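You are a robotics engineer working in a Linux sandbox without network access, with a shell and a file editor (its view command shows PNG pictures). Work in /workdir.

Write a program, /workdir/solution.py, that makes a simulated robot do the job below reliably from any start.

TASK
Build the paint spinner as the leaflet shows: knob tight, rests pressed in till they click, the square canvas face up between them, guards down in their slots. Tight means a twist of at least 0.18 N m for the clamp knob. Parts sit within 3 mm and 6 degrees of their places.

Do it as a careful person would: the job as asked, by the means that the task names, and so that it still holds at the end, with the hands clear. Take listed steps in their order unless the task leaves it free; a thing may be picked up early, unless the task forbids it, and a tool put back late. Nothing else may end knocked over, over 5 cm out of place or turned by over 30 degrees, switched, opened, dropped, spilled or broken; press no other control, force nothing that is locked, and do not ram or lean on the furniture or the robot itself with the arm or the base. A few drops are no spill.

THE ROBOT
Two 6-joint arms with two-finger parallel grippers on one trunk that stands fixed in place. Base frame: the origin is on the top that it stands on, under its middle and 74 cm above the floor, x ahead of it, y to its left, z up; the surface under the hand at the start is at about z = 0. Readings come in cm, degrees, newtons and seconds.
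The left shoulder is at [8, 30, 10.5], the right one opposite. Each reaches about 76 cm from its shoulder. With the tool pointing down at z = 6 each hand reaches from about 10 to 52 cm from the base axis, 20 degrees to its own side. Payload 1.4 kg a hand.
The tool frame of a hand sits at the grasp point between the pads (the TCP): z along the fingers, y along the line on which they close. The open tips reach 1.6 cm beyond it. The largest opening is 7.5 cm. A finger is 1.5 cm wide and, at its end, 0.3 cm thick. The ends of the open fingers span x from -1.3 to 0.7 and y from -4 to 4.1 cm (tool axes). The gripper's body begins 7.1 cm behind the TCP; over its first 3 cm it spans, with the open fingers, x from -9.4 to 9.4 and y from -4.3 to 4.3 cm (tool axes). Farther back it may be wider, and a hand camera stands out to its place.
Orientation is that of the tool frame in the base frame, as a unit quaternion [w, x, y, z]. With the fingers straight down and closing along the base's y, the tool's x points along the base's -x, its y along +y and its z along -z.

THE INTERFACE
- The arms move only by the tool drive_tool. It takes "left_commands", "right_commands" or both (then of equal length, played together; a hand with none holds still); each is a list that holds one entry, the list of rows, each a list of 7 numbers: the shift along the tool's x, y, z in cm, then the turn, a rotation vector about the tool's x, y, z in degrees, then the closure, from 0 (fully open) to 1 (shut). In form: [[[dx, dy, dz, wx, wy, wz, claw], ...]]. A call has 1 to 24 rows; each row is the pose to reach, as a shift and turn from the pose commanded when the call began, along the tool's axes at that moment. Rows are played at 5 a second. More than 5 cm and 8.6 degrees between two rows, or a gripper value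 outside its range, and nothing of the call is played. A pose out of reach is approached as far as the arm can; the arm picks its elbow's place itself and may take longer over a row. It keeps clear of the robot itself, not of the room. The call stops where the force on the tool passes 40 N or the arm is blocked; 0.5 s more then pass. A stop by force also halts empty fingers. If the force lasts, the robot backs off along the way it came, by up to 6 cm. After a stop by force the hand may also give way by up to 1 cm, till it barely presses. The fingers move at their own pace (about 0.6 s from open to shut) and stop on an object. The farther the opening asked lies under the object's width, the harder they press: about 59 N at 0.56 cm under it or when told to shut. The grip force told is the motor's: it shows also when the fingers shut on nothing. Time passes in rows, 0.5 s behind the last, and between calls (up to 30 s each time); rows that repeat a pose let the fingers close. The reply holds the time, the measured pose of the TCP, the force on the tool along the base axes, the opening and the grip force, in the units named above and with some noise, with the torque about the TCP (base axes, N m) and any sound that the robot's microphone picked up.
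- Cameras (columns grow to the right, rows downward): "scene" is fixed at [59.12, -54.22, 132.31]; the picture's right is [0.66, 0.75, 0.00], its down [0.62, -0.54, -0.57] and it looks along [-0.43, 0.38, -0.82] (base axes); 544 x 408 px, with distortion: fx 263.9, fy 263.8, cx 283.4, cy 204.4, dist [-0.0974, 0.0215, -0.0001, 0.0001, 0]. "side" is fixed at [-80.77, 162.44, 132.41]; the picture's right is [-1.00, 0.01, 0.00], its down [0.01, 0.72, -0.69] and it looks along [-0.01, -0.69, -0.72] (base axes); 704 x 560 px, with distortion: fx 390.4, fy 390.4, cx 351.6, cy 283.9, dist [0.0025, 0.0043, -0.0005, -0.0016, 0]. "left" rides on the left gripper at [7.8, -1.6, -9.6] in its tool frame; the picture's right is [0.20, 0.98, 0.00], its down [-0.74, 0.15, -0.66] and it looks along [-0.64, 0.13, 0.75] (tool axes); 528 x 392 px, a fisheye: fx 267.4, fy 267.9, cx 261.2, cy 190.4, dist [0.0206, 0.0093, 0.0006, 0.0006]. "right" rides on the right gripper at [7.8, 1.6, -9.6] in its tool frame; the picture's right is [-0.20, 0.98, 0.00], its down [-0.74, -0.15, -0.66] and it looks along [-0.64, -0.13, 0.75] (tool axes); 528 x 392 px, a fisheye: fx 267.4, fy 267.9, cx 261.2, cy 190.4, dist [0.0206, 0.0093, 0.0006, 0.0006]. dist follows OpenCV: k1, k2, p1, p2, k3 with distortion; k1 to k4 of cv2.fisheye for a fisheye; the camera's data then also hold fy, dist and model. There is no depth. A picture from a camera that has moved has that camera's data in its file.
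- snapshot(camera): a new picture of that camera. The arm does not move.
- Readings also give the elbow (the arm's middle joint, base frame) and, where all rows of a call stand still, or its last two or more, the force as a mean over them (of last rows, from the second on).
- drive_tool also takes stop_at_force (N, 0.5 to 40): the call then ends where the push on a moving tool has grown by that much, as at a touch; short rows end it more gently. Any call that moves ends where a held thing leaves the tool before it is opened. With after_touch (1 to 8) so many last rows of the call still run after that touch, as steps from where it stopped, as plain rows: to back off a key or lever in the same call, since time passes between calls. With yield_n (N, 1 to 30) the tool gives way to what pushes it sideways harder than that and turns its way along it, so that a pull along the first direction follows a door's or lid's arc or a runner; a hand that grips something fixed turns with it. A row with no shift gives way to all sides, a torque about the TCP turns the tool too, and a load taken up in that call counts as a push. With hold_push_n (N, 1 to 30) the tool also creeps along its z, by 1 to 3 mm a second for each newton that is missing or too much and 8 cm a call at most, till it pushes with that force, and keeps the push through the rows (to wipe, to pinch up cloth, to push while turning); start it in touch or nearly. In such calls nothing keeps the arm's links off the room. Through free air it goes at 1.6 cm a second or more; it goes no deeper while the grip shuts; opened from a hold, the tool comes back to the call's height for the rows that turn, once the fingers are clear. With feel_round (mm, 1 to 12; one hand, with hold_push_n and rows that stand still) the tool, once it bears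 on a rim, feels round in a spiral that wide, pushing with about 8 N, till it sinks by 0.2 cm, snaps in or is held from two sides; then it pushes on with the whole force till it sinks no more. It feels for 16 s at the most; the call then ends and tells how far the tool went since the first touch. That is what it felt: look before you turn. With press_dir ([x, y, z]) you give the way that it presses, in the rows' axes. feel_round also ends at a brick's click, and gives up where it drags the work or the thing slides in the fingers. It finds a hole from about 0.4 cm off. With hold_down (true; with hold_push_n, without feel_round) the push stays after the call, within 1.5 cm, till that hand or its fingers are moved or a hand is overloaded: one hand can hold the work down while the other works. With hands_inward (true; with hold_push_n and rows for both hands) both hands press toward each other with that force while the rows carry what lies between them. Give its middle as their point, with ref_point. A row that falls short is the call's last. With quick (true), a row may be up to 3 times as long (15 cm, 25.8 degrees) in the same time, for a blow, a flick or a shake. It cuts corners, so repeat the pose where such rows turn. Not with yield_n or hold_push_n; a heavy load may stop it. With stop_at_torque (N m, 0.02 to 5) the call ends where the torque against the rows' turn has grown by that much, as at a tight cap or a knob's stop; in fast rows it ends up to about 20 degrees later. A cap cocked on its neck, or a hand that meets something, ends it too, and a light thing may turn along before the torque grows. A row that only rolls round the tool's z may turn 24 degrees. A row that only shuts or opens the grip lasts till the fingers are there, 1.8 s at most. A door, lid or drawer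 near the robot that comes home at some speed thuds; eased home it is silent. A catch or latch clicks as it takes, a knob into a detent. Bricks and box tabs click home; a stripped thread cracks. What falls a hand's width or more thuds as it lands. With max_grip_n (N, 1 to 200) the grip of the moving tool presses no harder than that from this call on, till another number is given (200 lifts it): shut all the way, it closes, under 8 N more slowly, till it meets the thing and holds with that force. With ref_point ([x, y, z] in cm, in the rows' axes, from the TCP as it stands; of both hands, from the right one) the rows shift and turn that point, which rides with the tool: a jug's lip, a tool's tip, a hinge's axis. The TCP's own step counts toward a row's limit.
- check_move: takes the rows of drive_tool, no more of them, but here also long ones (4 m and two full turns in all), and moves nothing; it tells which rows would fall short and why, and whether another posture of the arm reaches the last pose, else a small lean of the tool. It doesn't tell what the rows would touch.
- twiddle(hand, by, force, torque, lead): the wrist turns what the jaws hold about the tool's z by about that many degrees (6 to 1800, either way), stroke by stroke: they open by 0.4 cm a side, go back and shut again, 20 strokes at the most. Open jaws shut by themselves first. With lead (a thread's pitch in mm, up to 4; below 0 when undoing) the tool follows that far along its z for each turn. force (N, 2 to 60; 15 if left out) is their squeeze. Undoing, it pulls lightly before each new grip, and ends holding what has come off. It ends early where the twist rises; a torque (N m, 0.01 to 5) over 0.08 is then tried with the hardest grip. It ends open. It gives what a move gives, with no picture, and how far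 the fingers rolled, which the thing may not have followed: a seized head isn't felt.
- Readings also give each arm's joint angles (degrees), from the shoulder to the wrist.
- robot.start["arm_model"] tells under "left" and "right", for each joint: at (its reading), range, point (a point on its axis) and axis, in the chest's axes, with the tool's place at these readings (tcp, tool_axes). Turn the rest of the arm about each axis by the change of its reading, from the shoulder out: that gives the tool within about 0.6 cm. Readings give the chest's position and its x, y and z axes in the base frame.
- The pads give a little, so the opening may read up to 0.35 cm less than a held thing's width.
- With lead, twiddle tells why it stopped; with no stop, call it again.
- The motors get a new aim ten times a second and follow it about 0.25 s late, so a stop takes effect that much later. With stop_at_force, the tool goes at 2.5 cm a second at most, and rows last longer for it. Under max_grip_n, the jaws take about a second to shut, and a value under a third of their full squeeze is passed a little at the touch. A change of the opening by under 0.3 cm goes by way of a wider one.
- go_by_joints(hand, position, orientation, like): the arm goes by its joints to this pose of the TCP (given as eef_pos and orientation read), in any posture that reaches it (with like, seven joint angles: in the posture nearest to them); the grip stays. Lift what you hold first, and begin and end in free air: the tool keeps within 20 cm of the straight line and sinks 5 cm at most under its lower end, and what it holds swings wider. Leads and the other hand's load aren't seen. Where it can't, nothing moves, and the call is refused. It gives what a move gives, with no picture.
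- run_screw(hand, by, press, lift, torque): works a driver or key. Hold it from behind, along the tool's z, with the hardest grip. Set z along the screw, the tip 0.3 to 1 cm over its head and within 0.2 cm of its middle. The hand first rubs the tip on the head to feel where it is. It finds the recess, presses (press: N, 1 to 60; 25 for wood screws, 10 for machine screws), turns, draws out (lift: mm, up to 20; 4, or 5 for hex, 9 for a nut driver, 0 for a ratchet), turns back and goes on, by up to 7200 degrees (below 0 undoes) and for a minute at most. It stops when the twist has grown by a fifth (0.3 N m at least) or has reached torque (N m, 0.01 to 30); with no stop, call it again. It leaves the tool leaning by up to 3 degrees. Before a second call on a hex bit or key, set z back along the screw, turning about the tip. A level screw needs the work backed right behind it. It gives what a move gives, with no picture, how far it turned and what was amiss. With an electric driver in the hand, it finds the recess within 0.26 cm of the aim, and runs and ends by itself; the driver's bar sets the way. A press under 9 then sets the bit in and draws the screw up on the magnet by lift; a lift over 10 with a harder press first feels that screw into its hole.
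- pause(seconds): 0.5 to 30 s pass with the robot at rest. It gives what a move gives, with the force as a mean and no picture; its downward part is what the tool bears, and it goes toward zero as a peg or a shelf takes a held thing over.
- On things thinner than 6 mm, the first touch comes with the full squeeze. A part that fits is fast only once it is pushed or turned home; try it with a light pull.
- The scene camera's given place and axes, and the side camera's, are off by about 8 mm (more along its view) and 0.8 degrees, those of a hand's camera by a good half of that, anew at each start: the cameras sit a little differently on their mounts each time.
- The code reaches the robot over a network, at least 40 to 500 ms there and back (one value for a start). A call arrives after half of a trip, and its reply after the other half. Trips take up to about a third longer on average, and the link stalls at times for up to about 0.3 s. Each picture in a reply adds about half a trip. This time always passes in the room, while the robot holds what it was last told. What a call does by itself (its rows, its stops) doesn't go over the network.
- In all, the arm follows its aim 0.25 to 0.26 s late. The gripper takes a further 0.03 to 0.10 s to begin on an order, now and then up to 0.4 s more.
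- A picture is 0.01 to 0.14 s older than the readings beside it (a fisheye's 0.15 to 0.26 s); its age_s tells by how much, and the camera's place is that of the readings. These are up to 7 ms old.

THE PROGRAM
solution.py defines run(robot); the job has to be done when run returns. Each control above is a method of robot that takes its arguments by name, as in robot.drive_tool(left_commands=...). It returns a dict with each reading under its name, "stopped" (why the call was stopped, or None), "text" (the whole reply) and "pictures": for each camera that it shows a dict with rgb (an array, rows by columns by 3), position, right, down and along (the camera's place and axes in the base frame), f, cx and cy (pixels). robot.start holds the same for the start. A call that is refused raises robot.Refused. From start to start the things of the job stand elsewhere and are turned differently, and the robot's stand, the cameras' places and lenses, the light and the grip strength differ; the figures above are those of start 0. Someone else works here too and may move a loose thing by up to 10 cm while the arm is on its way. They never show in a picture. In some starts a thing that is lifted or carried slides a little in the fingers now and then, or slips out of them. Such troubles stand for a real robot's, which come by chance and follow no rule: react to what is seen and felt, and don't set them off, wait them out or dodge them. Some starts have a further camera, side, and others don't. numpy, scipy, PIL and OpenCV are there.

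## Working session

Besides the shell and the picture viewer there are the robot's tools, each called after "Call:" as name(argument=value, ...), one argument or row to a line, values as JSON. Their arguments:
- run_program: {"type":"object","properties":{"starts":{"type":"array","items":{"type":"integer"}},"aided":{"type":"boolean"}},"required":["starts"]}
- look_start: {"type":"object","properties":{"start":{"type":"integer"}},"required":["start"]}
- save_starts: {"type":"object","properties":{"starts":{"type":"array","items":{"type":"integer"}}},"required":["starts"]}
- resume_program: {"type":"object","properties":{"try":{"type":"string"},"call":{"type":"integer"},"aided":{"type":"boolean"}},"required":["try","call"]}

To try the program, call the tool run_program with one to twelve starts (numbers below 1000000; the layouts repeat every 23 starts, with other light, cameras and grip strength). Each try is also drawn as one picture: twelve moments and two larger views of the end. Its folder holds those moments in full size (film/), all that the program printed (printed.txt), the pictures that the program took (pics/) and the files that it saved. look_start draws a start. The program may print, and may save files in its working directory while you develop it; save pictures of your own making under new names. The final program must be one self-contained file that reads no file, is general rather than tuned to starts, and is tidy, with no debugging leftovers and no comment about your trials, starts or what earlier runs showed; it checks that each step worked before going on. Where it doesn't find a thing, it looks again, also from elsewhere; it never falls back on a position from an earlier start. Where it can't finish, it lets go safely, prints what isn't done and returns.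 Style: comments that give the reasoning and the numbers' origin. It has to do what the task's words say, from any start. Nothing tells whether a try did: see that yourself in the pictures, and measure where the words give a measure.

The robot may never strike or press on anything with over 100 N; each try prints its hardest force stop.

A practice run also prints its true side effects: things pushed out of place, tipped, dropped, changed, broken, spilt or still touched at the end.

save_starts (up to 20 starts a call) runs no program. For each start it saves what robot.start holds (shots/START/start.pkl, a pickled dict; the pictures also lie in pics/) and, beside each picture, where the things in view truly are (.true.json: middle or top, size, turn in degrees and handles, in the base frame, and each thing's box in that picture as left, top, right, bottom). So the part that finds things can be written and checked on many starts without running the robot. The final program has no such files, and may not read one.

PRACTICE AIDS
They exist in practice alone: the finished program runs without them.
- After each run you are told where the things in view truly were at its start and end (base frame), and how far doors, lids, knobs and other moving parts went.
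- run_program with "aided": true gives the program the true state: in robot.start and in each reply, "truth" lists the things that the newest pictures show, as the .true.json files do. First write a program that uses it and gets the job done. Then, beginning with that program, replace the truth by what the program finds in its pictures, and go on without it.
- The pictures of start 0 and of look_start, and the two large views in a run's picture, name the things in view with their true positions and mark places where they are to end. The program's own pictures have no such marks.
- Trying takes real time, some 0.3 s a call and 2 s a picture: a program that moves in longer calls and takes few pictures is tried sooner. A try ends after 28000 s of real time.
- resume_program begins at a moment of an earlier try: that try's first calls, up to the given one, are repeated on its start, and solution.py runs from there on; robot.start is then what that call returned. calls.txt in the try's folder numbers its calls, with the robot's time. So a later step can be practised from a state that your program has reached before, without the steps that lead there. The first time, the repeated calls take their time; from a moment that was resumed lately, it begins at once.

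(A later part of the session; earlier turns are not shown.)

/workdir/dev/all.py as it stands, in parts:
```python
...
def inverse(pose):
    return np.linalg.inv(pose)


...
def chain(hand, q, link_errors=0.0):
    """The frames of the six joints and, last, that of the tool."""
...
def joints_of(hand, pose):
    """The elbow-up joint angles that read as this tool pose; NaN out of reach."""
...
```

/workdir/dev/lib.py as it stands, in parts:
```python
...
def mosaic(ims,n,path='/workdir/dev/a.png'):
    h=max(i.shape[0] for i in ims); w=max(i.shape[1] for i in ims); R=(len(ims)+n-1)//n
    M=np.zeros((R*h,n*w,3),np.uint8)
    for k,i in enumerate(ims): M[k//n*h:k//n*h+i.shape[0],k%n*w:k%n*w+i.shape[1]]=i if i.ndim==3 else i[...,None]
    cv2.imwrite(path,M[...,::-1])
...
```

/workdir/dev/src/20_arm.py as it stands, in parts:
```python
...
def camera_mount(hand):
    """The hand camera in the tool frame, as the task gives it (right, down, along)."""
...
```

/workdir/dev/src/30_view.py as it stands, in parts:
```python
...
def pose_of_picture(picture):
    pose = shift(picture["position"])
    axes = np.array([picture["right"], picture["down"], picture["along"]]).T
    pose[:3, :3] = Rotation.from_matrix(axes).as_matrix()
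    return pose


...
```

Call:
run_program(
  starts=[1000,1001,1002,1003,1004,1005,1006,1007,1008,1009,1010,1011],
)

```text
start 1000: the program ran to its end; ended at 2081 s after 904 calls; force stops 0; side effects: none; picture: runs/033_start1000/film.png
truly, at the start (base frame, cm): spinner base middle [38.5, -27.7, 3.8], turned -91.0 degrees; ball bearing middle [18.5, -21.8, 0.4], turned -26.0 degrees; ball bearing middle [11.5, -42.0, 0.4], turned 18.0 degrees; brass spacer middle [12.4, -54.8, 0.7], turned -157.0 degrees; spinner hub middle [34.4, -69.1, 3.1], turned 38.0 degrees; black spinner arm middle [22.2, -12.5, 0.6], turned -90.0 degrees; orange spinner arm middle [15.9, -23.1, 0.6], turned 108.0 degrees; square canvas middle [46.8, -53.5, 4.2], turned -90.0 degrees; splash guard middle [40.9, 3.9, 7.5], turned 12.0 degrees; splash guard middle [41.8, 0.0, 7.5], turned 12.0 degrees; splash guard middle [42.6, -3.9, 7.5], turned 12.0 degrees; splash guard middle [43.5, -7.8, 7.5], turned 12.0 degrees; clamp knob middle [37.0, -58.7, 2.2], turned 97.0 degrees; canvas rest middle [24.2, -54.5, 2.2], turned 97.0 degrees; canvas rest middle [30.0, -53.7, 2.2], turned 97.0 degrees; canvas rest middle [24.9, -60.2, 2.2], turned 97.0 degrees
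truly, at the end (base frame, cm): spinner base middle [38.5, -27.7, 3.8], turned -91.0 degrees; spinner hub middle [38.4, -27.7, 6.0], turned 126.0 degrees; black spinner arm middle [38.3, -27.7, 7.1], turned 151.0 degrees; orange spinner arm middle [38.3, -27.7, 7.1], turned 61.0 degrees; square canvas middle [46.8, -53.5, 4.2], turned -90.0 degrees; splash guard middle [40.9, 3.9, 7.5], turned 12.0 degrees; splash guard middle [41.8, 0.0, 7.5], turned 12.0 degrees; splash guard middle [42.6, -3.9, 7.5], turned 12.0 degrees; splash guard middle [43.5, -7.8, 7.5], turned 12.0 degrees; clamp knob middle [38.4, -27.7, 9.3], turned -14.0 degrees; canvas rest middle [24.2, -54.5, 2.2], turned 97.0 degrees; canvas rest middle [30.0, -53.7, 2.2], turned 97.0 degrees; canvas rest middle [24.9, -60.2, 2.2], turned 97.0 degrees; canvas rest middle [30.7, -59.5, 2.2], turned 97.0 degrees; long frame rail middle [22.8, 42.5, 0.6], turned -90.0 degrees; frame backboard middle [37.5, 42.5, 1.9], turned -90.0 degrees
Setback: the fingers meet something beside the bearing.
Setback: the right arm would meet the robot.
Setback: the knob is no longer where it was.
Setback: the knob is no longer where it was.
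Setback: no knob is to be seen.
Setback: no knob is to be seen.
Setback: no knob is to be seen.
Setback: no knob is to be seen.
Stopped: no knob is to be seen. Not done: knob, rest 1, rest 2, rest 3, rest 4, canvas, guard 1, guard 2, guard 3, guard 4.

start 1001: the program ran to its end; ended at 1682 s after 818 calls; force stops 0; side effects: none; picture: runs/033_start1001/film.png
truly, at the start (base frame, cm): spinner base middle [39.7, 0.1, 3.8], turned -93.0 degrees; ball bearing middle [14.0, 10.4, 1.2], turned 26.0 degrees; ball bearing middle [6.4, -16.4, 0.4], turned 64.0 degrees; brass spacer middle [14.4, -10.5, 0.7], turned -176.0 degrees; spinner hub middle [29.3, -36.6, 3.1], turned 111.0 degrees; black spinner arm middle [53.5, 30.8, 0.6], turned -159.0 degrees; orange spinner arm middle [14.2, 8.6, 0.6], turned -163.0 degrees; square canvas middle [46.4, -23.8, 4.2], turned -87.0 degrees; splash guard middle [29.2, 31.2, 7.5], turned 2.0 degrees; splash guard middle [29.3, 27.3, 7.5], turned 2.0 degrees; splash guard middle [29.5, 23.0, 7.5], turned 2.0 degrees; splash guard middle [29.6, 19.3, 7.5], turned 2.0 degrees; clamp knob middle [35.3, -29.8, 2.2], turned 90.0 degrees; canvas rest middle [23.1, -24.0, 2.2], turned 90.0 degrees; canvas rest middle [28.9, -24.0, 2.2], turned 90.0 degrees; canvas rest middle [23.1, -29.8, 2.2], turned 90.0 degrees
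truly, at the end (base frame, cm): spinner base middle [39.7, 0.0, 3.8], turned -93.0 degrees; spinner hub middle [39.8, 0.1, 6.0], turned -95.0 degrees; black spinner arm middle [39.7, 0.1, 7.1], turned -134.0 degrees; orange spinner arm middle [39.7, 0.1, 7.1], turned -45.0 degrees; square canvas middle [39.8, 0.1, 10.3], turned -45.0 degrees; splash guard middle [40.5, 11.6, 7.8], turned -3.0 degrees; splash guard middle [28.1, 0.7, 7.8], turned -94.0 degrees; splash guard middle [39.1, -11.7, 7.8], turned -3.0 degrees; splash guard middle [51.5, -0.6, 7.8], turned -93.0 degrees; clamp knob middle [39.8, 0.1, 8.6], turned -147.0 degrees; canvas rest middle [34.9, 5.0, 8.6], turned -134.0 degrees; canvas rest middle [44.5, 5.1, 8.7], turned 112.0 degrees; canvas rest middle [35.0, -5.0, 8.8], turned -8.0 degrees; canvas rest middle [44.6, -4.9, 8.7], turned -87.0 degrees; short frame rail middle [29.8, 47.1, 0.6], turned 0.0 degrees; long divider middle [34.3, 41.5, 0.5], turned 0.0 degrees
Setback: stopped in row 18 (right hand): the held thing left the tool.
The spinner is built.

start 1002: the program ran to its end; ended at 622 s after 255 calls; force stops 0; side effects: none; picture: runs/033_start1002/film.png
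truly, at the start (base frame, cm): spinner base middle [39.5, -19.0, 3.8], turned -90.0 degrees; ball bearing middle [18.7, -18.8, 1.6], turned 62.0 degrees; ball bearing middle [16.5, -32.5, 1.2], turned -83.0 degrees; brass spacer middle [32.9, -36.6, 0.8], turned -73.0 degrees; spinner hub middle [24.4, -42.6, 4.3], turned 98.0 degrees; black spinner arm middle [13.0, -11.4, 0.6], turned 179.0 degrees; orange spinner arm middle [18.9, -24.4, 0.6], turned -95.0 degrees; square canvas middle [45.2, -44.7, 4.2], turned -71.0 degrees; splash guard middle [28.8, 11.4, 7.5], turned -8.0 degrees; splash guard middle [28.3, 7.4, 7.5], turned -8.0 degrees; splash guard middle [27.8, 3.5, 7.5], turned -8.0 degrees; splash guard middle [27.3, -0.5, 7.5], turned -8.0 degrees; clamp knob middle [33.4, -53.0, 2.2], turned 171.0 degrees; canvas rest middle [19.9, -49.1, 2.2], turned 106.0 degrees; canvas rest middle [25.5, -47.4, 2.2], turned 106.0 degrees; canvas rest middle [21.6, -54.6, 2.2], turned 106.0 degrees
truly, at the end (base frame, cm): spinner base middle [39.5, -19.0, 3.8], turned -90.0 degrees; ball bearing middle [39.5, -19.0, 2.9], turned 60.0 degrees; ball bearing middle [18.9, -32.7, 0.4], turned -119.0 degrees; brass spacer middle [39.5, -19.0, 4.0], turned -98.0 degrees; spinner hub middle [24.4, -42.6, 4.3], turned 98.0 degrees; black spinner arm middle [13.0, -11.4, 0.6], turned 179.0 degrees; orange spinner arm middle [20.2, -24.6, 0.6], turned -80.0 degrees; square canvas middle [45.2, -44.7, 4.2], turned -71.0 degrees; splash guard middle [28.8, 11.4, 7.5], turned -8.0 degrees; splash guard middle [28.3, 7.4, 7.5], turned -8.0 degrees; splash guard middle [27.8, 3.5, 7.5], turned -8.0 degrees; splash guard middle [27.3, -0.5, 7.5], turned -8.0 degrees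; clamp knob middle [33.4, -53.0, 2.2], turned 171.0 degrees; canvas rest middle [19.9, -49.1, 2.2], turned 106.0 degrees; canvas rest middle [25.5, -47.4, 2.2], turned 106.0 degrees; canvas rest middle [21.6, -54.6, 2.2], turned 106.0 degrees
Setback: the fingers meet something beside the bearing.
Setback: no hand can take the bearing.
Setback: no hand can take the bearing.
Setback: no hand can take the bearing.
Setback: the fingers meet something beside the bearing.
Setback: no hand can take the bearing.
Stopped: no hand can take the bearing. Not done: upper bearing, hub, black arm, orange arm, knob, rest 1, rest 2, rest 3, rest 4, canvas, guard 1, guard 2, guard 3, guard 4.

start 1003: the program ran to its end; ended at 1908 s after 798 calls; force stops 0; side effects: none; picture: runs/033_start1003/film.png
truly, at the start (base frame, cm): spinner base middle [38.7, -27.9, 3.8], turned -91.0 degrees; ball bearing middle [35.8, -48.9, 1.6], turned 118.0 degrees; ball bearing middle [9.6, -48.6, 0.4], turned 86.0 degrees; brass spacer middle [15.1, -45.7, 0.7], turned -150.0 degrees; spinner hub middle [47.6, -63.7, 3.1], turned 0.0 degrees; black spinner arm middle [20.5, -20.3, 0.6], turned 90.0 degrees; orange spinner arm middle [9.7, -12.6, 0.6], turned 119.0 degrees; square canvas middle [46.1, -52.1, 4.2], turned -90.0 degrees; splash guard middle [41.5, 2.3, 7.5], turned -6.0 degrees; splash guard middle [41.1, -1.7, 7.5], turned -6.0 degrees; splash guard middle [40.6, -5.7, 7.5], turned -6.0 degrees; splash guard middle [40.2, -9.6, 7.5], turned -6.0 degrees; clamp knob middle [33.5, -63.2, 2.2], turned 90.0 degrees; canvas rest middle [21.3, -57.5, 2.2], turned 90.0 degrees; canvas rest middle [27.1, -57.5, 2.2], turned 90.0 degrees; canvas rest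 middle [21.3, -63.3, 2.2], turned 90.0 degrees
truly, at the end (base frame, cm): spinner base middle [38.7, -27.9, 3.8], turned -91.0 degrees; ball bearing middle [38.8, -28.0, 5.1], turned 0.0 degrees; black spinner arm middle [39.0, -28.0, 7.1], turned 55.0 degrees; orange spinner arm middle [39.0, -28.0, 7.1], turned 147.0 degrees; square canvas middle [38.9, -28.0, 10.2], turned -33.0 degrees; splash guard middle [39.0, -16.2, 7.8], turned -1.0 degrees; splash guard middle [50.5, -28.0, 7.8], turned -91.0 degrees; splash guard middle [27.0, -27.9, 7.8], turned -91.0 degrees; splash guard middle [38.6, -39.7, 7.8], turned -1.0 degrees; clamp knob middle [38.9, -28.0, 8.6], turned -134.0 degrees; canvas rest middle [33.1, -24.2, 8.7], turned -101.0 degrees; canvas rest middle [42.9, -22.3, 8.7], turned 156.0 degrees; canvas rest middle [44.8, -31.8, 8.7], turned -119.0 degrees; canvas rest middle [35.0, -33.7, 8.7], turned -50.0 degrees; long frame rail middle [22.8, 42.5, 0.6], turned -90.0 degrees; frame backboard middle [37.5, 42.5, 1.9], turned -90.0 degrees
Setback: a straight move leaves the right arm's reach.
The spinner is built.

start 1004: the program ran to its end; ended at 1800 s after 840 calls; force stops 0; side effects: none; picture: runs/033_start1004/film.png
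truly, at the start (base frame, cm): spinner base middle [39.5, -9.0, 3.8], turned -90.0 degrees; ball bearing middle [48.1, -49.9, 0.4], turned 96.0 degrees; brass spacer middle [15.8, -14.9, 0.7], turned 55.0 degrees; spinner hub middle [23.0, -13.9, 4.3], turned -172.0 degrees; black spinner arm middle [10.1, -14.2, 0.6], turned -141.0 degrees; orange spinner arm middle [22.2, -13.0, 0.6], turned -90.0 degrees; square canvas middle [46.8, -33.5, 4.2], turned -90.0 degrees; splash guard middle [45.6, 20.9, 7.5], turned -16.0 degrees; splash guard middle [44.5, 17.1, 7.5], turned -16.0 degrees; splash guard middle [43.4, 13.2, 7.5], turned -16.0 degrees; splash guard middle [42.3, 9.4, 7.5], turned -16.0 degrees; clamp knob middle [35.7, -39.8, 2.2], turned 86.0 degrees; canvas rest middle [24.0, -33.2, 2.2], turned 86.0 degrees; canvas rest middle [29.8, -33.6, 2.2], turned 86.0 degrees; canvas rest middle [23.6, -39.0, 2.2], turned 86.0 degrees; canvas rest middle [29.3, -39.4, 2.2], turned 86.0 degrees
truly, at the end (base frame, cm): spinner base middle [39.7, -9.1, 3.8], turned -89.0 degrees; spinner hub middle [39.8, -9.2, 6.0], turned 35.0 degrees; black spinner arm middle [39.7, -9.2, 7.1], turned -34.0 degrees; orange spinner arm middle [39.7, -9.2, 7.1], turned 55.0 degrees; square canvas middle [39.7, -9.1, 10.2], turned -36.0 degrees; splash guard middle [51.4, -9.0, 7.8], turned -89.0 degrees; splash guard middle [28.0, -9.3, 7.8], turned -89.0 degrees; splash guard middle [39.5, 2.6, 7.8], turned 1.0 degrees; splash guard middle [40.0, -20.9, 7.8], turned 1.0 degrees; clamp knob middle [39.8, -9.2, 8.6], turned -24.0 degrees; canvas rest middle [35.7, -14.8, 8.7], turned -100.0 degrees; canvas rest middle [43.7, -3.5, 8.7], turned 95.0 degrees; canvas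 rest middle [34.0, -5.2, 8.7], turned -161.0 degrees; canvas rest middle [45.5, -13.1, 8.7], turned 20.0 degrees; short frame rail middle [29.8, 37.1, 0.6], turned 0.0 degrees; short frame rail middle [29.8, 42.5, 0.6], turned 0.0 degrees
Setback: a straight move leaves the right arm's reach.
Setback: the guard is no longer where it was.
The spinner is built.

start 1005: the program ran to its end; ended at 2040 s after 917 calls; force stops 0; side effects: none; picture: runs/033_start1005/film.png
truly, at the start (base frame, cm): spinner base middle [39.5, -29.0, 3.8], turned -90.0 degrees; ball bearing middle [32.0, -72.9, 0.4], turned 87.0 degrees; ball bearing middle [15.7, -47.2, 0.4], turned -125.0 degrees; brass spacer middle [40.9, -44.1, 0.7], turned -82.0 degrees; spinner hub middle [12.7, -39.8, 3.1], turned 168.0 degrees; black spinner arm middle [20.6, -7.1, 0.6], turned 70.0 degrees; orange spinner arm middle [20.3, -34.2, 0.6], turned -76.0 degrees; square canvas middle [46.2, -55.4, 4.2], turned -88.0 degrees; splash guard middle [37.3, 4.6, 7.5], turned 3.0 degrees; splash guard middle [37.5, 0.6, 7.5], turned 3.0 degrees; splash guard middle [37.7, -3.4, 7.5], turned 3.0 degrees; splash guard middle [37.9, -7.4, 7.5], turned 3.0 degrees; clamp knob middle [35.3, -59.8, 2.2], turned 90.0 degrees; canvas rest middle [23.1, -54.0, 2.2], turned 90.0 degrees; canvas rest middle [28.9, -54.0, 2.2], turned 90.0 degrees; canvas rest middle [23.1, -59.8, 2.2], turned 90.0 degrees
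truly, at the end (base frame, cm): spinner base middle [39.5, -29.0, 3.8], turned -90.0 degrees; ball bearing middle [39.5, -29.1, 5.1], turned 52.0 degrees; ball bearing middle [39.6, -29.0, 2.9], turned -82.0 degrees; spinner hub middle [39.6, -29.1, 6.0], turned -151.0 degrees; black spinner arm middle [39.6, -29.1, 7.1], turned 42.0 degrees; orange spinner arm middle [39.6, -29.1, 7.1], turned 132.0 degrees; square canvas middle [39.6, -29.0, 10.3], turned -48.0 degrees; splash guard middle [27.8, -29.0, 7.8], turned -90.0 degrees; splash guard middle [39.6, -17.3, 7.8], turned 0.0 degrees; splash guard middle [51.3, -29.0, 7.8], turned -90.0 degrees; splash guard middle [39.5, -40.7, 7.8], turned 0.0 degrees; clamp knob middle [39.6, -29.1, 8.6], turned -172.0 degrees; canvas rest middle [44.8, -24.5, 8.7], turned 138.0 degrees; canvas rest middle [44.2, -34.2, 8.6], turned 44.0 degrees; canvas rest middle [34.9, -23.9, 8.6], turned -126.0 degrees; canvas rest middle [34.4, -33.7, 8.7], turned -40.0 degrees
Setback: the bearing is no longer where it was.
The spinner is built.

start 1006: the program ran to its end; ended at 1973 s after 957 calls; force stops 0; side effects: none; picture: runs/033_start1006/film.png
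truly, at the start (base frame, cm): spinner base middle [39.5, -9.0, 3.8], turned -90.0 degrees; ball bearing middle [42.4, -24.8, 0.4], turned 26.0 degrees; ball bearing middle [36.9, -33.5, 1.6], turned 113.0 degrees; spinner hub middle [21.1, -9.4, 4.3], turned 110.0 degrees; black spinner arm middle [13.4, 8.8, 0.6], turned -179.0 degrees; orange spinner arm middle [21.4, -6.8, 0.6], turned -98.0 degrees; square canvas middle [46.8, -33.5, 4.2], turned -90.0 degrees; splash guard middle [44.7, 22.0, 7.5], turned 12.0 degrees; splash guard middle [45.5, 18.1, 7.5], turned 12.0 degrees; splash guard middle [46.3, 14.2, 7.5], turned 12.0 degrees; splash guard middle [47.1, 10.2, 7.5], turned 12.0 degrees; clamp knob middle [29.0, -44.8, 2.2], turned 67.0 degrees; canvas rest middle [20.1, -34.7, 2.2], turned 67.0 degrees; canvas rest middle [25.5, -37.0, 2.2], turned 67.0 degrees; canvas rest middle [23.1, -42.3, 2.2], turned 67.0 degrees; long divider middle [34.3, 31.5, 0.5], turned 0.0 degrees
truly, at the end (base frame, cm): spinner base middle [39.5, -9.0, 3.8], turned -90.0 degrees; spinner hub middle [39.5, -8.9, 6.0], turned 168.0 degrees; black spinner arm middle [39.6, -8.8, 7.1], turned 15.0 degrees; orange spinner arm middle [39.6, -8.8, 7.1], turned -76.0 degrees; square canvas middle [39.6, -8.7, 10.2], turned -80.0 degrees; splash guard middle [21.9, 9.4, 0.2], turned -142.0 degrees; splash guard middle [39.5, 2.7, 7.8], turned 0.0 degrees; splash guard middle [46.3, 14.2, 7.5], turned 12.0 degrees; splash guard middle [37.3, -21.2, 6.6], turned 27.0 degrees; clamp knob middle [39.5, -8.9, 8.6], turned -167.0 degrees; canvas rest middle [46.3, -7.1, 8.6], turned 67.0 degrees; canvas rest middle [37.9, -2.0, 8.7], turned 113.0 degrees; canvas rest middle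 [41.2, -15.5, 8.7], turned 139.0 degrees; canvas rest middle [32.9, -10.6, 8.7], turned 10.0 degrees; spinner parts board middle [26.0, -37.2, 0.6], turned -114.0 degrees; short frame rail middle [29.8, 37.1, 0.6], turned 0.0 degrees
Setback: stopped in row 10 (right hand): the arm was blocked.
Setback: stopped in row 5 (right hand): the arm was blocked.
Setback: stopped in row 20 (right hand): the arm was blocked.
Setback: stopped in row 20 (right hand): the arm was blocked.
Setback: the fingers shut to 1.31 cm on the guard.
Setback: the guard does not go into its slots.
Setback: no hand can bring a guard to a free slot.
Setback: no hand can bring a guard to a free slot.
Setback: no hand can bring a guard to a free slot.
Setback: no hand can bring a guard to a free slot.
Stopped: no hand can bring a guard to a free slot. Not done: guard 3, guard 4.

start 1007: the program ran to its end; ended at 1592 s after 768 calls; force stops 0; side effects: none; picture: runs/033_start1007/film.png
truly, at the start (base frame, cm): spinner base middle [39.5, -14.0, 3.8], turned -90.0 degrees; ball bearing middle [21.4, -22.6, 1.6], turned -175.0 degrees; brass spacer middle [38.3, -50.1, 0.7], turned 59.0 degrees; spinner hub middle [18.9, -16.2, 3.1], turned 13.0 degrees; black spinner arm middle [19.5, 9.4, 0.6], turned 90.0 degrees; orange spinner arm middle [22.2, -17.9, 0.6], turned -92.0 degrees; square canvas middle [41.1, -36.6, 4.2], turned -90.0 degrees; splash guard middle [37.3, 19.7, 7.5], turned 11.0 degrees; splash guard middle [38.1, 15.7, 7.5], turned 11.0 degrees; splash guard middle [38.9, 11.8, 7.5], turned 11.0 degrees; splash guard middle [39.6, 7.9, 7.5], turned 11.0 degrees; clamp knob middle [37.0, -44.5, 1.0], turned -2.0 degrees; canvas rest middle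 [16.2, -39.5, 2.2], turned 85.0 degrees; canvas rest middle [22.0, -39.9, 2.2], turned 85.0 degrees; canvas rest middle [15.7, -45.2, 2.2], turned 85.0 degrees; canvas rest middle [21.5, -45.7, 2.2], turned 85.0 degrees
truly, at the end (base frame, cm): spinner base middle [39.5, -14.0, 3.8], turned -90.0 degrees; spinner hub middle [39.6, -14.1, 6.0], turned -136.0 degrees; black spinner arm middle [39.6, -14.0, 7.1], turned -134.0 degrees; orange spinner arm middle [39.6, -14.0, 7.1], turned 138.0 degrees; square canvas middle [39.6, -14.1, 10.3], turned -43.0 degrees; splash guard middle [27.9, -13.9, 7.8], turned -90.0 degrees; splash guard middle [51.1, -13.9, 7.8], turned -90.0 degrees; splash guard middle [39.5, -2.2, 7.8], turned 0.0 degrees; splash guard middle [39.6, -25.7, 7.8], turned 0.0 degrees; canvas rest middle [44.4, -9.0, 8.7], turned 161.0 degrees; canvas rest middle [34.8, -19.0, 8.7], turned -80.0 degrees; canvas rest middle [44.7, -18.7, 8.7], turned 57.0 degrees; canvas rest middle [34.4, -9.3, 8.7], turned -143.0 degrees; spinner parts board middle [22.5, -39.7, 0.6], turned -94.0 degrees; short frame rail middle [29.8, 37.5, 0.6], turned 0.0 degrees; short frame rail middle [29.8, 32.1, 0.6], turned 0.0 degrees
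Setback: the orange arm is no longer where it was.
The spinner is built.

start 1008: the program ran to its end; ended at 1860 s after 818 calls; force stops 0; side effects: none; picture: runs/033_start1008/film.png
truly, at the start (base frame, cm): spinner base middle [37.4, -12.7, 3.8], turned -90.0 degrees; ball bearing middle [14.4, -51.9, 0.4], turned 149.0 degrees; ball bearing middle [30.5, -57.2, 0.4], turned -34.0 degrees; brass spacer middle [37.8, -48.9, 0.7], turned -172.0 degrees; spinner hub middle [14.2, -28.1, 3.1], turned 176.0 degrees; black spinner arm middle [18.9, 9.1, 0.6], turned -50.0 degrees; orange spinner arm middle [9.6, -15.2, 0.6], turned -162.0 degrees; square canvas middle [46.6, -39.4, 4.2], turned -94.0 degrees; splash guard middle [47.6, 18.9, 7.5], turned 9.0 degrees; splash guard middle [48.3, 14.9, 7.5], turned 9.0 degrees; splash guard middle [48.9, 11.0, 7.5], turned 9.0 degrees; splash guard middle [49.5, 7.0, 7.5], turned 9.0 degrees; clamp knob middle [36.2, -41.9, 2.2], turned 169.0 degrees; canvas rest middle [22.0, -38.1, 2.2], turned 91.0 degrees; canvas rest middle [27.8, -37.9, 2.2], turned 91.0 degrees; canvas rest middle [22.1, -43.9, 2.2], turned 91.0 degrees
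truly, at the end (base frame, cm): spinner base middle [37.4, -12.7, 3.8], turned -90.0 degrees; spinner hub middle [37.5, -12.6, 6.0], turned 157.0 degrees; black spinner arm middle [37.4, -12.6, 7.1], turned 145.0 degrees; orange spinner arm middle [37.4, -12.6, 7.1], turned 54.0 degrees; square canvas middle [37.4, -12.5, 10.2], turned -35.0 degrees; splash guard middle [37.3, -1.0, 7.8], turned 0.0 degrees; splash guard middle [25.7, -12.7, 7.8], turned -90.0 degrees; splash guard middle [49.2, -12.8, 7.8], turned -90.0 degrees; splash guard middle [37.6, -24.4, 7.8], turned 0.0 degrees; clamp knob middle [37.5, -12.6, 8.6], turned 104.0 degrees; canvas rest middle [31.7, -8.7, 8.7], turned -20.0 degrees; canvas rest middle [33.4, -18.2, 8.7], turned -77.0 degrees; canvas rest middle [41.5, -7.0, 8.6], turned 144.0 degrees; canvas rest middle [43.2, -16.6, 8.7], turned 43.0 degrees; short frame rail middle [29.8, 37.5, 0.6], turned 0.0 degrees; spinner parts board middle [28.4, -37.7, 0.6], turned -88.0 degrees
The spinner is built.

start 1009: the program ran to its end; ended at 1991 s after 857 calls; force stops 0; side effects: none; picture: runs/033_start1009/film.png
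truly, at the start (base frame, cm): spinner base middle [39.0, -8.8, 3.8], turned -89.0 degrees; ball bearing middle [19.4, -46.8, 0.4], turned 70.0 degrees; brass spacer middle [41.9, -25.6, 0.7], turned 137.0 degrees; spinner hub middle [22.0, -16.2, 4.3], turned 99.0 degrees; black spinner arm middle [17.7, 10.2, 0.6], turned -59.0 degrees; orange spinner arm middle [21.5, -13.4, 0.6], turned -83.0 degrees; square canvas middle [43.9, -37.2, 4.2], turned -94.0 degrees; splash guard middle [48.1, 22.8, 7.5], turned -8.0 degrees; splash guard middle [47.5, 18.8, 7.5], turned -8.0 degrees; splash guard middle [47.0, 14.8, 7.5], turned -8.0 degrees; splash guard middle [46.4, 10.9, 7.5], turned -8.0 degrees; clamp knob middle [31.5, -38.5, 2.2], turned 91.0 degrees; canvas rest middle [20.5, -32.8, 2.2], turned 86.0 degrees; canvas rest middle [26.3, -33.2, 2.2], turned 86.0 degrees; canvas rest middle [20.2, -38.6, 2.2], turned 86.0 degrees; canvas rest middle [25.9, -39.0, 2.2], turned 86.0 degrees
truly, at the end (base frame, cm): spinner base middle [39.1, -8.9, 3.8], turned -88.0 degrees; spinner hub middle [39.1, -8.8, 6.0], turned -106.0 degrees; black spinner arm middle [39.1, -8.8, 7.1], turned -27.0 degrees; orange spinner arm middle [39.1, -8.8, 7.1], turned 65.0 degrees; square canvas middle [39.0, -8.8, 10.2], turned -25.0 degrees; splash guard middle [27.3, -9.3, 7.8], turned -88.0 degrees; splash guard middle [38.6, 2.8, 7.8], turned 2.0 degrees; splash guard middle [50.7, -8.5, 7.8], turned -88.0 degrees; splash guard middle [39.5, -20.6, 7.8], turned 2.0 degrees; clamp knob middle [39.1, -8.8, 8.6], turned -70.0 degrees; canvas rest middle [42.0, -2.5, 8.7], turned -104.0 degrees; canvas rest middle [45.3, -11.9, 8.7], turned 28.0 degrees; canvas rest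 middle [36.1, -15.1, 8.7], turned -58.0 degrees; canvas rest middle [32.9, -5.7, 8.7], turned -133.0 degrees; spinner parts board middle [27.0, -33.0, 0.6], turned -93.0 degrees; short frame rail middle [29.8, 37.1, 0.6], turned 0.0 degrees
The spinner is built.

start 1010: the program ran to its end; ended at 2102 s after 953 calls; force stops 0; side effects: frame spine was pushed out of place; picture: runs/033_start1010/film.png
truly, at the start (base frame, cm): spinner base middle [39.7, -19.1, 3.8], turned -89.0 degrees; ball bearing middle [4.0, -51.6, 0.4], turned 171.0 degrees; brass spacer middle [18.7, -23.8, 0.7], turned 87.0 degrees; spinner hub middle [26.7, -59.6, 3.1], turned 0.0 degrees; black spinner arm middle [23.6, 3.6, 0.6], turned 89.0 degrees; orange spinner arm middle [18.7, -11.3, 0.6], turned 86.0 degrees; square canvas middle [46.6, -44.3, 4.2], turned -89.0 degrees; splash guard middle [37.7, 12.9, 7.5], turned 2.0 degrees; splash guard middle [37.8, 8.9, 7.5], turned 2.0 degrees; splash guard middle [38.0, 4.9, 7.5], turned 2.0 degrees; splash guard middle [38.1, 0.9, 7.5], turned 2.0 degrees; clamp knob middle [36.4, -52.2, 2.2], turned 80.0 degrees; canvas rest middle [25.5, -44.3, 2.2], turned 80.0 degrees; canvas rest middle [31.2, -45.3, 2.2], turned 80.0 degrees; canvas rest middle [24.4, -50.0, 2.2], turned 80.0 degrees; canvas rest middle [30.1, -51.0, 2.2], turned 80.0 degrees
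truly, at the end (base frame, cm): spinner base middle [39.7, -19.1, 3.8], turned -89.0 degrees; spinner hub middle [39.6, -19.1, 6.0], turned 84.0 degrees; black spinner arm middle [39.6, -19.1, 7.1], turned 54.0 degrees; orange spinner arm middle [39.6, -19.1, 7.1], turned 146.0 degrees; square canvas middle [39.5, -19.1, 10.2], turned -34.0 degrees; splash guard middle [51.4, -18.9, 7.8], turned -89.0 degrees; splash guard middle [28.1, -19.3, 7.8], turned -89.0 degrees; splash guard middle [39.7, -7.4, 7.8], turned 1.0 degrees; splash guard middle [39.9, -30.9, 7.8], turned 1.0 degrees; clamp knob middle [39.6, -19.1, 8.6], turned 176.0 degrees; canvas rest middle [33.9, -15.2, 8.6], turned -46.0 degrees; canvas rest middle [43.7, -13.5, 8.7], turned -124.0 degrees; canvas rest middle [35.6, -24.8, 8.7], turned -47.0 degrees; canvas rest middle [45.4, -23.0, 8.7], turned 12.0 degrees; short frame rail middle [29.8, 32.5, 0.6], turned 0.0 degrees; spinner parts board middle [31.8, -45.1, 0.6], turned -100.0 degrees
Setback: stopped in row 14 (right hand): the held thing left the tool.
Setback: the bearing is no longer where it was.
The spinner is built.

start 1011: the program ran to its end; ended at 1770 s after 855 calls; force stops 0; side effects: none; picture: runs/033_start1011/film.png
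truly, at the start (base frame, cm): spinner base middle [38.0, -8.7, 3.8], turned -90.0 degrees; ball bearing middle [27.0, -47.3, 0.4], turned 120.0 degrees; ball bearing middle [21.6, -6.3, 0.4], turned -18.0 degrees; brass spacer middle [14.1, -6.9, 0.7], turned 46.0 degrees; spinner hub middle [16.0, -17.3, 3.1], turned 114.0 degrees; black spinner arm middle [20.9, 6.0, 0.6], turned -94.0 degrees; orange spinner arm middle [11.8, 4.8, 0.6], turned -107.0 degrees; square canvas middle [40.8, -32.1, 4.2], turned -79.0 degrees; splash guard middle [40.7, 22.4, 7.5], turned -26.0 degrees; splash guard middle [39.0, 18.5, 7.5], turned -26.0 degrees; splash guard middle [37.2, 15.2, 7.5], turned -26.0 degrees; splash guard middle [35.5, 11.6, 7.5], turned -26.0 degrees; clamp knob middle [39.3, -40.7, 1.0], turned 110.0 degrees; canvas rest middle [18.9, -34.3, 2.2], turned 97.0 degrees; canvas rest middle [24.7, -33.6, 2.2], turned 97.0 degrees; canvas rest middle [19.6, -40.1, 2.2], turned 97.0 degrees
truly, at the end (base frame, cm): spinner base middle [38.0, -8.7, 3.8], turned -90.0 degrees; ball bearing middle [38.0, -8.7, 5.1], turned 152.0 degrees; ball bearing middle [38.0, -8.8, 2.9], turned -6.0 degrees; spinner hub middle [38.0, -8.8, 6.0], turned -156.0 degrees; black spinner arm middle [38.1, -8.7, 7.1], turned -21.0 degrees; orange spinner arm middle [38.1, -8.7, 7.1], turned 67.0 degrees; square canvas middle [38.1, -8.6, 10.2], turned -23.0 degrees; splash guard middle [26.3, -8.8, 7.8], turned -90.0 degrees; splash guard middle [38.0, 2.9, 7.8], turned 0.0 degrees; splash guard middle [38.1, -20.5, 7.8], turned -180.0 degrees; splash guard middle [49.8, -8.8, 7.8], turned -90.0 degrees; clamp knob middle [38.0, -8.8, 8.6], turned 51.0 degrees; canvas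 rest middle [44.6, -11.3, 8.7], turned 48.0 degrees; canvas rest middle [35.4, -15.1, 8.7], turned -35.0 degrees; canvas rest middle [31.6, -6.2, 8.7], turned -135.0 degrees; canvas rest middle [40.8, -2.3, 8.6], turned 130.0 degrees
Setback: the bearing is no longer where it was.
The spinner is built.
```

```bash
cd /workdir/runs/033_start1006; ls; ls pics | wc -l; ls pics | tail -4; head -c 600 calls.txt; echo; grep -n -i "blocked" calls.txt | cut -c1-300; cat pics/$(ls pics | grep json | tail -1)
```

```text
calls.txt
film
film.png
pics
printed.txt
solution.py
572
995_right.json
995_right.png
997_right.json
997_right.png
1 2.2 s drive_tool
2 4.2 s drive_tool
3 6.5 s drive_tool
4 9.1 s drive_tool
5 9.2 s snapshot
6 9.4 s snapshot
7 12.7 s drive_tool
8 12.8 s snapshot
9 17.9 s drive_tool
10 22.3 s drive_tool
11 22.4 s snapshot
12 26.3 s drive_tool
13 26.4 s snapshot
14 31.4 s drive_tool
15 31.5 s snapshot
16 36.4 s drive_tool
17 37.4 s drive_tool
18 37.5 s snapshot
19 40.6 s drive_tool
20 40.7 s snapshot
21 44.1 s drive_tool
22 44.2 s snapshot
23 48.3 s drive_tool
24 48.4 s snapshot
25 53.5 s drive_tool
26 53.5 s snapshot
27 58.9 s drive_tool
28 62.4 s drive_tool
29 62.5 s snapshot
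30 66.4 s drive_tool
31 66.5 s
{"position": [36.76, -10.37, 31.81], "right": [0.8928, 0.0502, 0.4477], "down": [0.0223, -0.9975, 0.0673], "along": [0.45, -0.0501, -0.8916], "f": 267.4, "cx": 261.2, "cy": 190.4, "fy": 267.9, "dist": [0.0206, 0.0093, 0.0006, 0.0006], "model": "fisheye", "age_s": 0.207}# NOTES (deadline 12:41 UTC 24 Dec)
```

View /workdir/runs/033_start1006/film.png

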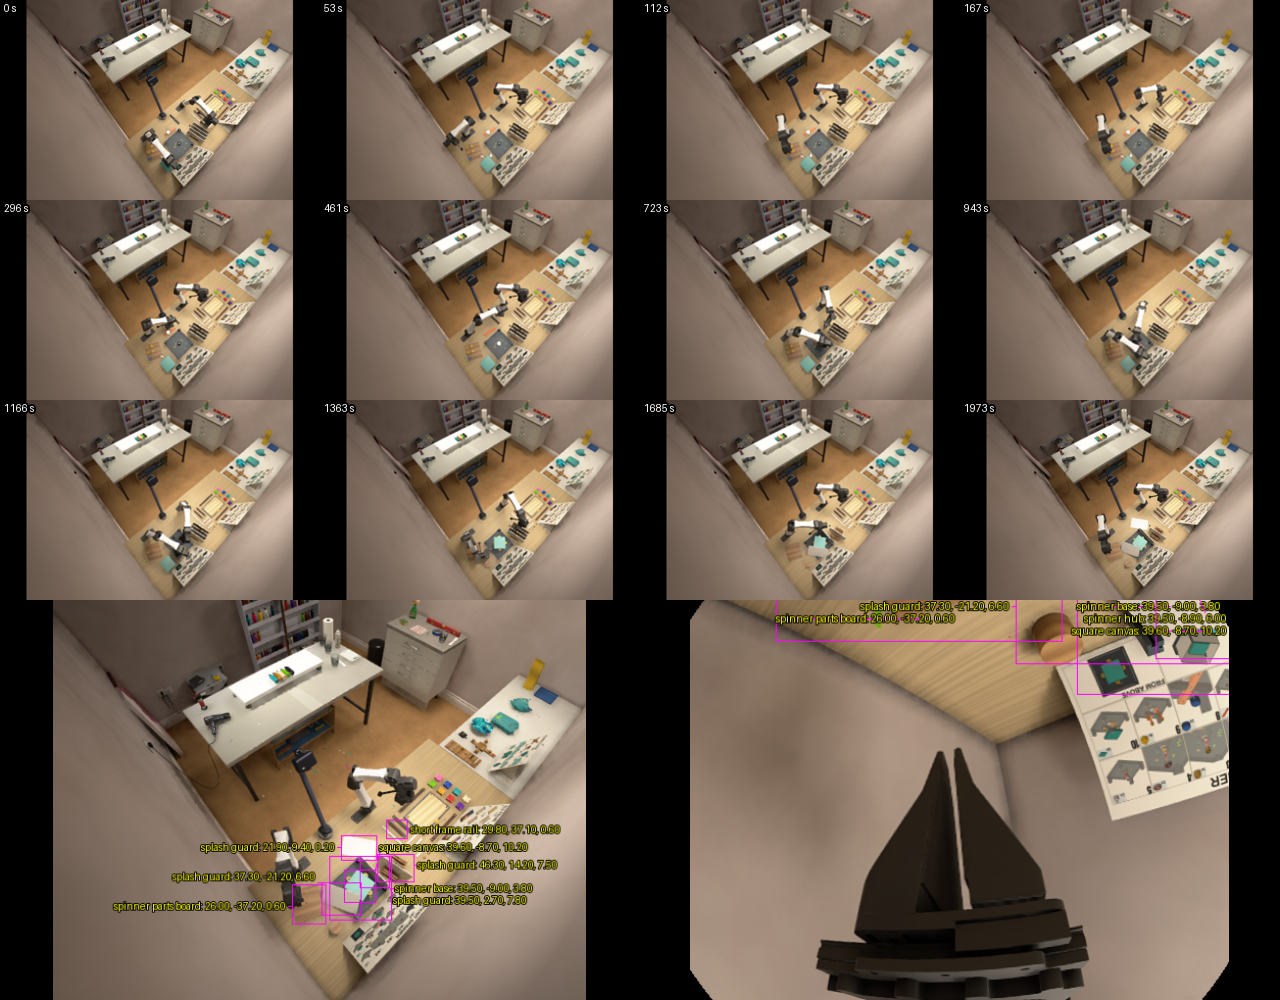

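```bash
cd /workdir/dev; cat >> lib.py <<'E'
def plain(run):
    "calls of a run without harness: list of (n, time, kind, picture file or None)"
    import json
    d='/workdir/runs/%s/'%run; P=sorted(glob.glob(d+'pics/*.png'),key=lambda f:int(f.split('/')[-1].split('_')[0])); P=[p for p in P if '/000_' not in p]; out=[]
    for l in open(d+'calls.txt'):
        n,t,_,k=l.split()[:4]; out.append((int(n),float(t),k,P.pop(0) if k=='snapshot' and P else None))
    return out
def plain_pic(f):
    import json
    p=json.load(open(f[:-3]+'json')); p['rgb']=cv2.imread(f)[...,::-1].copy(); hand='left' if 'left' in f else 'right'
    return p,hand,joints_of(hand,pose_of_picture(p)@inverse(camera_mount(hand)))
E
cat > pl.py <<'E'
from lib import *
run=sys.argv[1]; C=plain(run)
if sys.argv[2]=='l':
    a,b=map(float,sys.argv[3:5]); s=''; last=0
    for n,t,k,f in C:
        if a<=t<=b:
            if f: p,h,q=plain_pic(f); print(s,'|',n,int(t),h[0],q.round().astype(int),chain(h,q)[-1][:3,3].round(1)); s=''
            else: s+=' %d'%round(t-last)
        last=t
else:
    ims=[]
    for n in map(int,sys.argv[2:]):
        p,h,q=plain_pic(C[n-1][3]); im=p['rgb']; cv2.putText(im,'%d %s'%(n,h),(5,20),0,.6,(255,255,0),2); ims.append(im)
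    mosaic(ims,3 if len(ims)>4 else 2)
E
python3 pl.py 033_start1006 l 1330 1700
```

```text
 5 | 645 1331 r [ -5   7 151 -64 -68  84] [ 37.  -15.6  15.2]
 | 646 1331 l [-20   0 110   8  56 -50] [36.1  2.1 25.2]
 2 2 | 649 1335 r [ -6  16 147 -70 -71  85] [ 38.2 -16.1  13.3]
 | 650 1335 l [-20   0 110   8  56 -50] [36.1  2.1 25.1]
 2 2 2 2 1 2 1 3 | 659 1350 r [-15  17 151 -68 -79  77] [ 36.4 -20.3  11.1]
 | 660 1350 l [-20   0 110   8  56 -50] [36.1  2.1 25.1]
 12 | 662 1363 l [-16   6  90  55 -14 -26] [42.8 21.5 16.9]
 3 2 | 665 1368 l [-15  10  95  48 -14 -25] [44.6 21.8 13. ]
 2 3 5 5 2 5 1 | 673 1391 l [-58  32  41  81  14  27] [28.  -8.9 23.1]
 | 674 1391 r [ -5  15  89  61 -54  97] [ 45.5 -17.1  22.9]
 3 2 | 677 1395 l [-58  26  56  71  15  27] [27.6 -8.8 20.7]
 | 678 1396 r [ -5  15  88  61 -54  97] [ 45.5 -17.1  22.9]
 3 2 2 | 682 1402 l [-58  24  64  64  15  27] [27.8 -8.9 18.4]
 | 683 1403 r [ -5  15  88  61 -54  97] [ 45.5 -17.1  23. ]
 3 | 685 1405 l [-57  23  69  60  15  27] [28.  -8.8 16.8]
 | 686 1406 r [ -5  15  88  61 -54  97] [ 45.5 -17.1  23. ]
 4 2 1 2 2 | 692 1416 l [-56  19  74  59  16  28] [28.  -7.1 17.3]
 | 693 1416 r [ -5  16  88  61 -54  97] [ 45.6 -17.1  23. ]
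 10 1 | 696 1428 l [-23  12  84  59 -18 -32] [43.4 17.5 16.7]
 3 | 698 1431 l [-21  14  90  50 -17 -30] [45.2 17.9 13.3]
 2 3 5 2 3 | 704 1446 l [-44  29  44  83 -22 -42] [39.2  2.5 23.5]
 | 705 1446 r [  5   9  72  85 -52  57] [ 35.2 -12.1  31.2]
 3 2 2 2 | 710 1453 l [-44  24  58  74 -21 -41] [39.2  2.6 20.8]
 | 711 1454 r [  5   9  72  85 -52  57] [ 35.2 -12.   31.3]
 2 2 4 2 | 716 1465 l [-44  22  67  67 -21 -41] [39.2  2.6 18.4]
 | 717 1465 r [  5   9  72  85 -52  57] [ 35.2 -12.   31.3]
 3 | 719 1468 l [-44  21  72  63 -21 -41] [39.2  2.6 16.9]
 | 720 1468 r [  5   9  72  85 -52  57] [ 35.2 -12.   31.3]
 3 2 1 1 2 | 726 1478 l [-46  16  77  62 -22 -43] [37.1  2.4 17.2]
 | 727 1478 r [  5   9  72  85 -52  57] [ 35.2 -12.1  31.3]
 6 5 1 | 731 1490 r [55 33 60 50 27 37] [40.2 10.3 17.1]
 3 2 2 | 735 1496 r [54 37 59 45 27 34] [42.8 10.9 14.4]
 2 3 7 5 3 1 1 1 1 1 1 1 5 | 749 1527 r [26 42 27 71 -2 88] [53.6 -1.  26.1]
 5 6 3 | 753 1542 r [62 49 27 65 37 44] [39.  15.8 19.6]
 4 2 1 3 4 | 759 1555 r [57 44 27 75 13 86] [35.6 16.4 22.4]
 5 3 | 762 1563 r [  44   39   27   76  -11 -101] [45.9  6.9 27.1]
 3 | 764 1566 r [  43   39   27   76  -15 -110] [45.9  7.5 27.9]
 9 1 1 10 1 2 10 | 772 1599 r [ 25  18  71  68  -4 -12] [ 42.1 -13.1  18.1]
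 4 2 2 | 776 1606 r [ 25  18  81  59  -4 -12] [ 42.4 -12.5  13.6]
 2 2 2 2 | 781 1613 r [ 25  19  81  59  -4 -12] [ 42.3 -12.5  13.4]
 2 1 3 3 4 | 787 1625 r [ 36  22  66  69  45 -66] [ 47.6 -18.1  26.1]
 3 | 789 1628 r [ 41  23  70  62  28 -96] [48.4 -8.8 22. ]
 3 | 791 1631 r [  43   19   65   78   11 -111] [42.5 -6.  22.8]
 3 | 793 1634 r [  55   17   84   46   38 -111] [43.6 -0.1 22.9]
 5 2 4 | 797 1646 l [-21  20  73  47  36 -77] [44.9  1.  25.8]
 4 | 799 1650 r [ -4 -30 107  85 -38   2] [ 20.  -20.6  24.1]
 5 | 801 1655 r [-25  -2 101  82 -40  69] [ 33.9 -27.9  21.6]
 4 | 803 1659 r [ 62 -36 101  80  18  75] [ 16.1 -13.6  26.8]
 12 5 1 | 807 1677 r [ 52   8  86  64 -14 -34] [26.9 -0.2 17.6]
 3 | 809 1680 r [ 53  11  90  57 -15 -33] [27.2  1.6 14.2]
 2 | 811 1682 r [ 53  11  90  56 -15 -32] [27.   1.7 14.2]
 2 | 813 1684 r [ 54  10  90  57 -15 -32] [27.   1.8 14.6]
```

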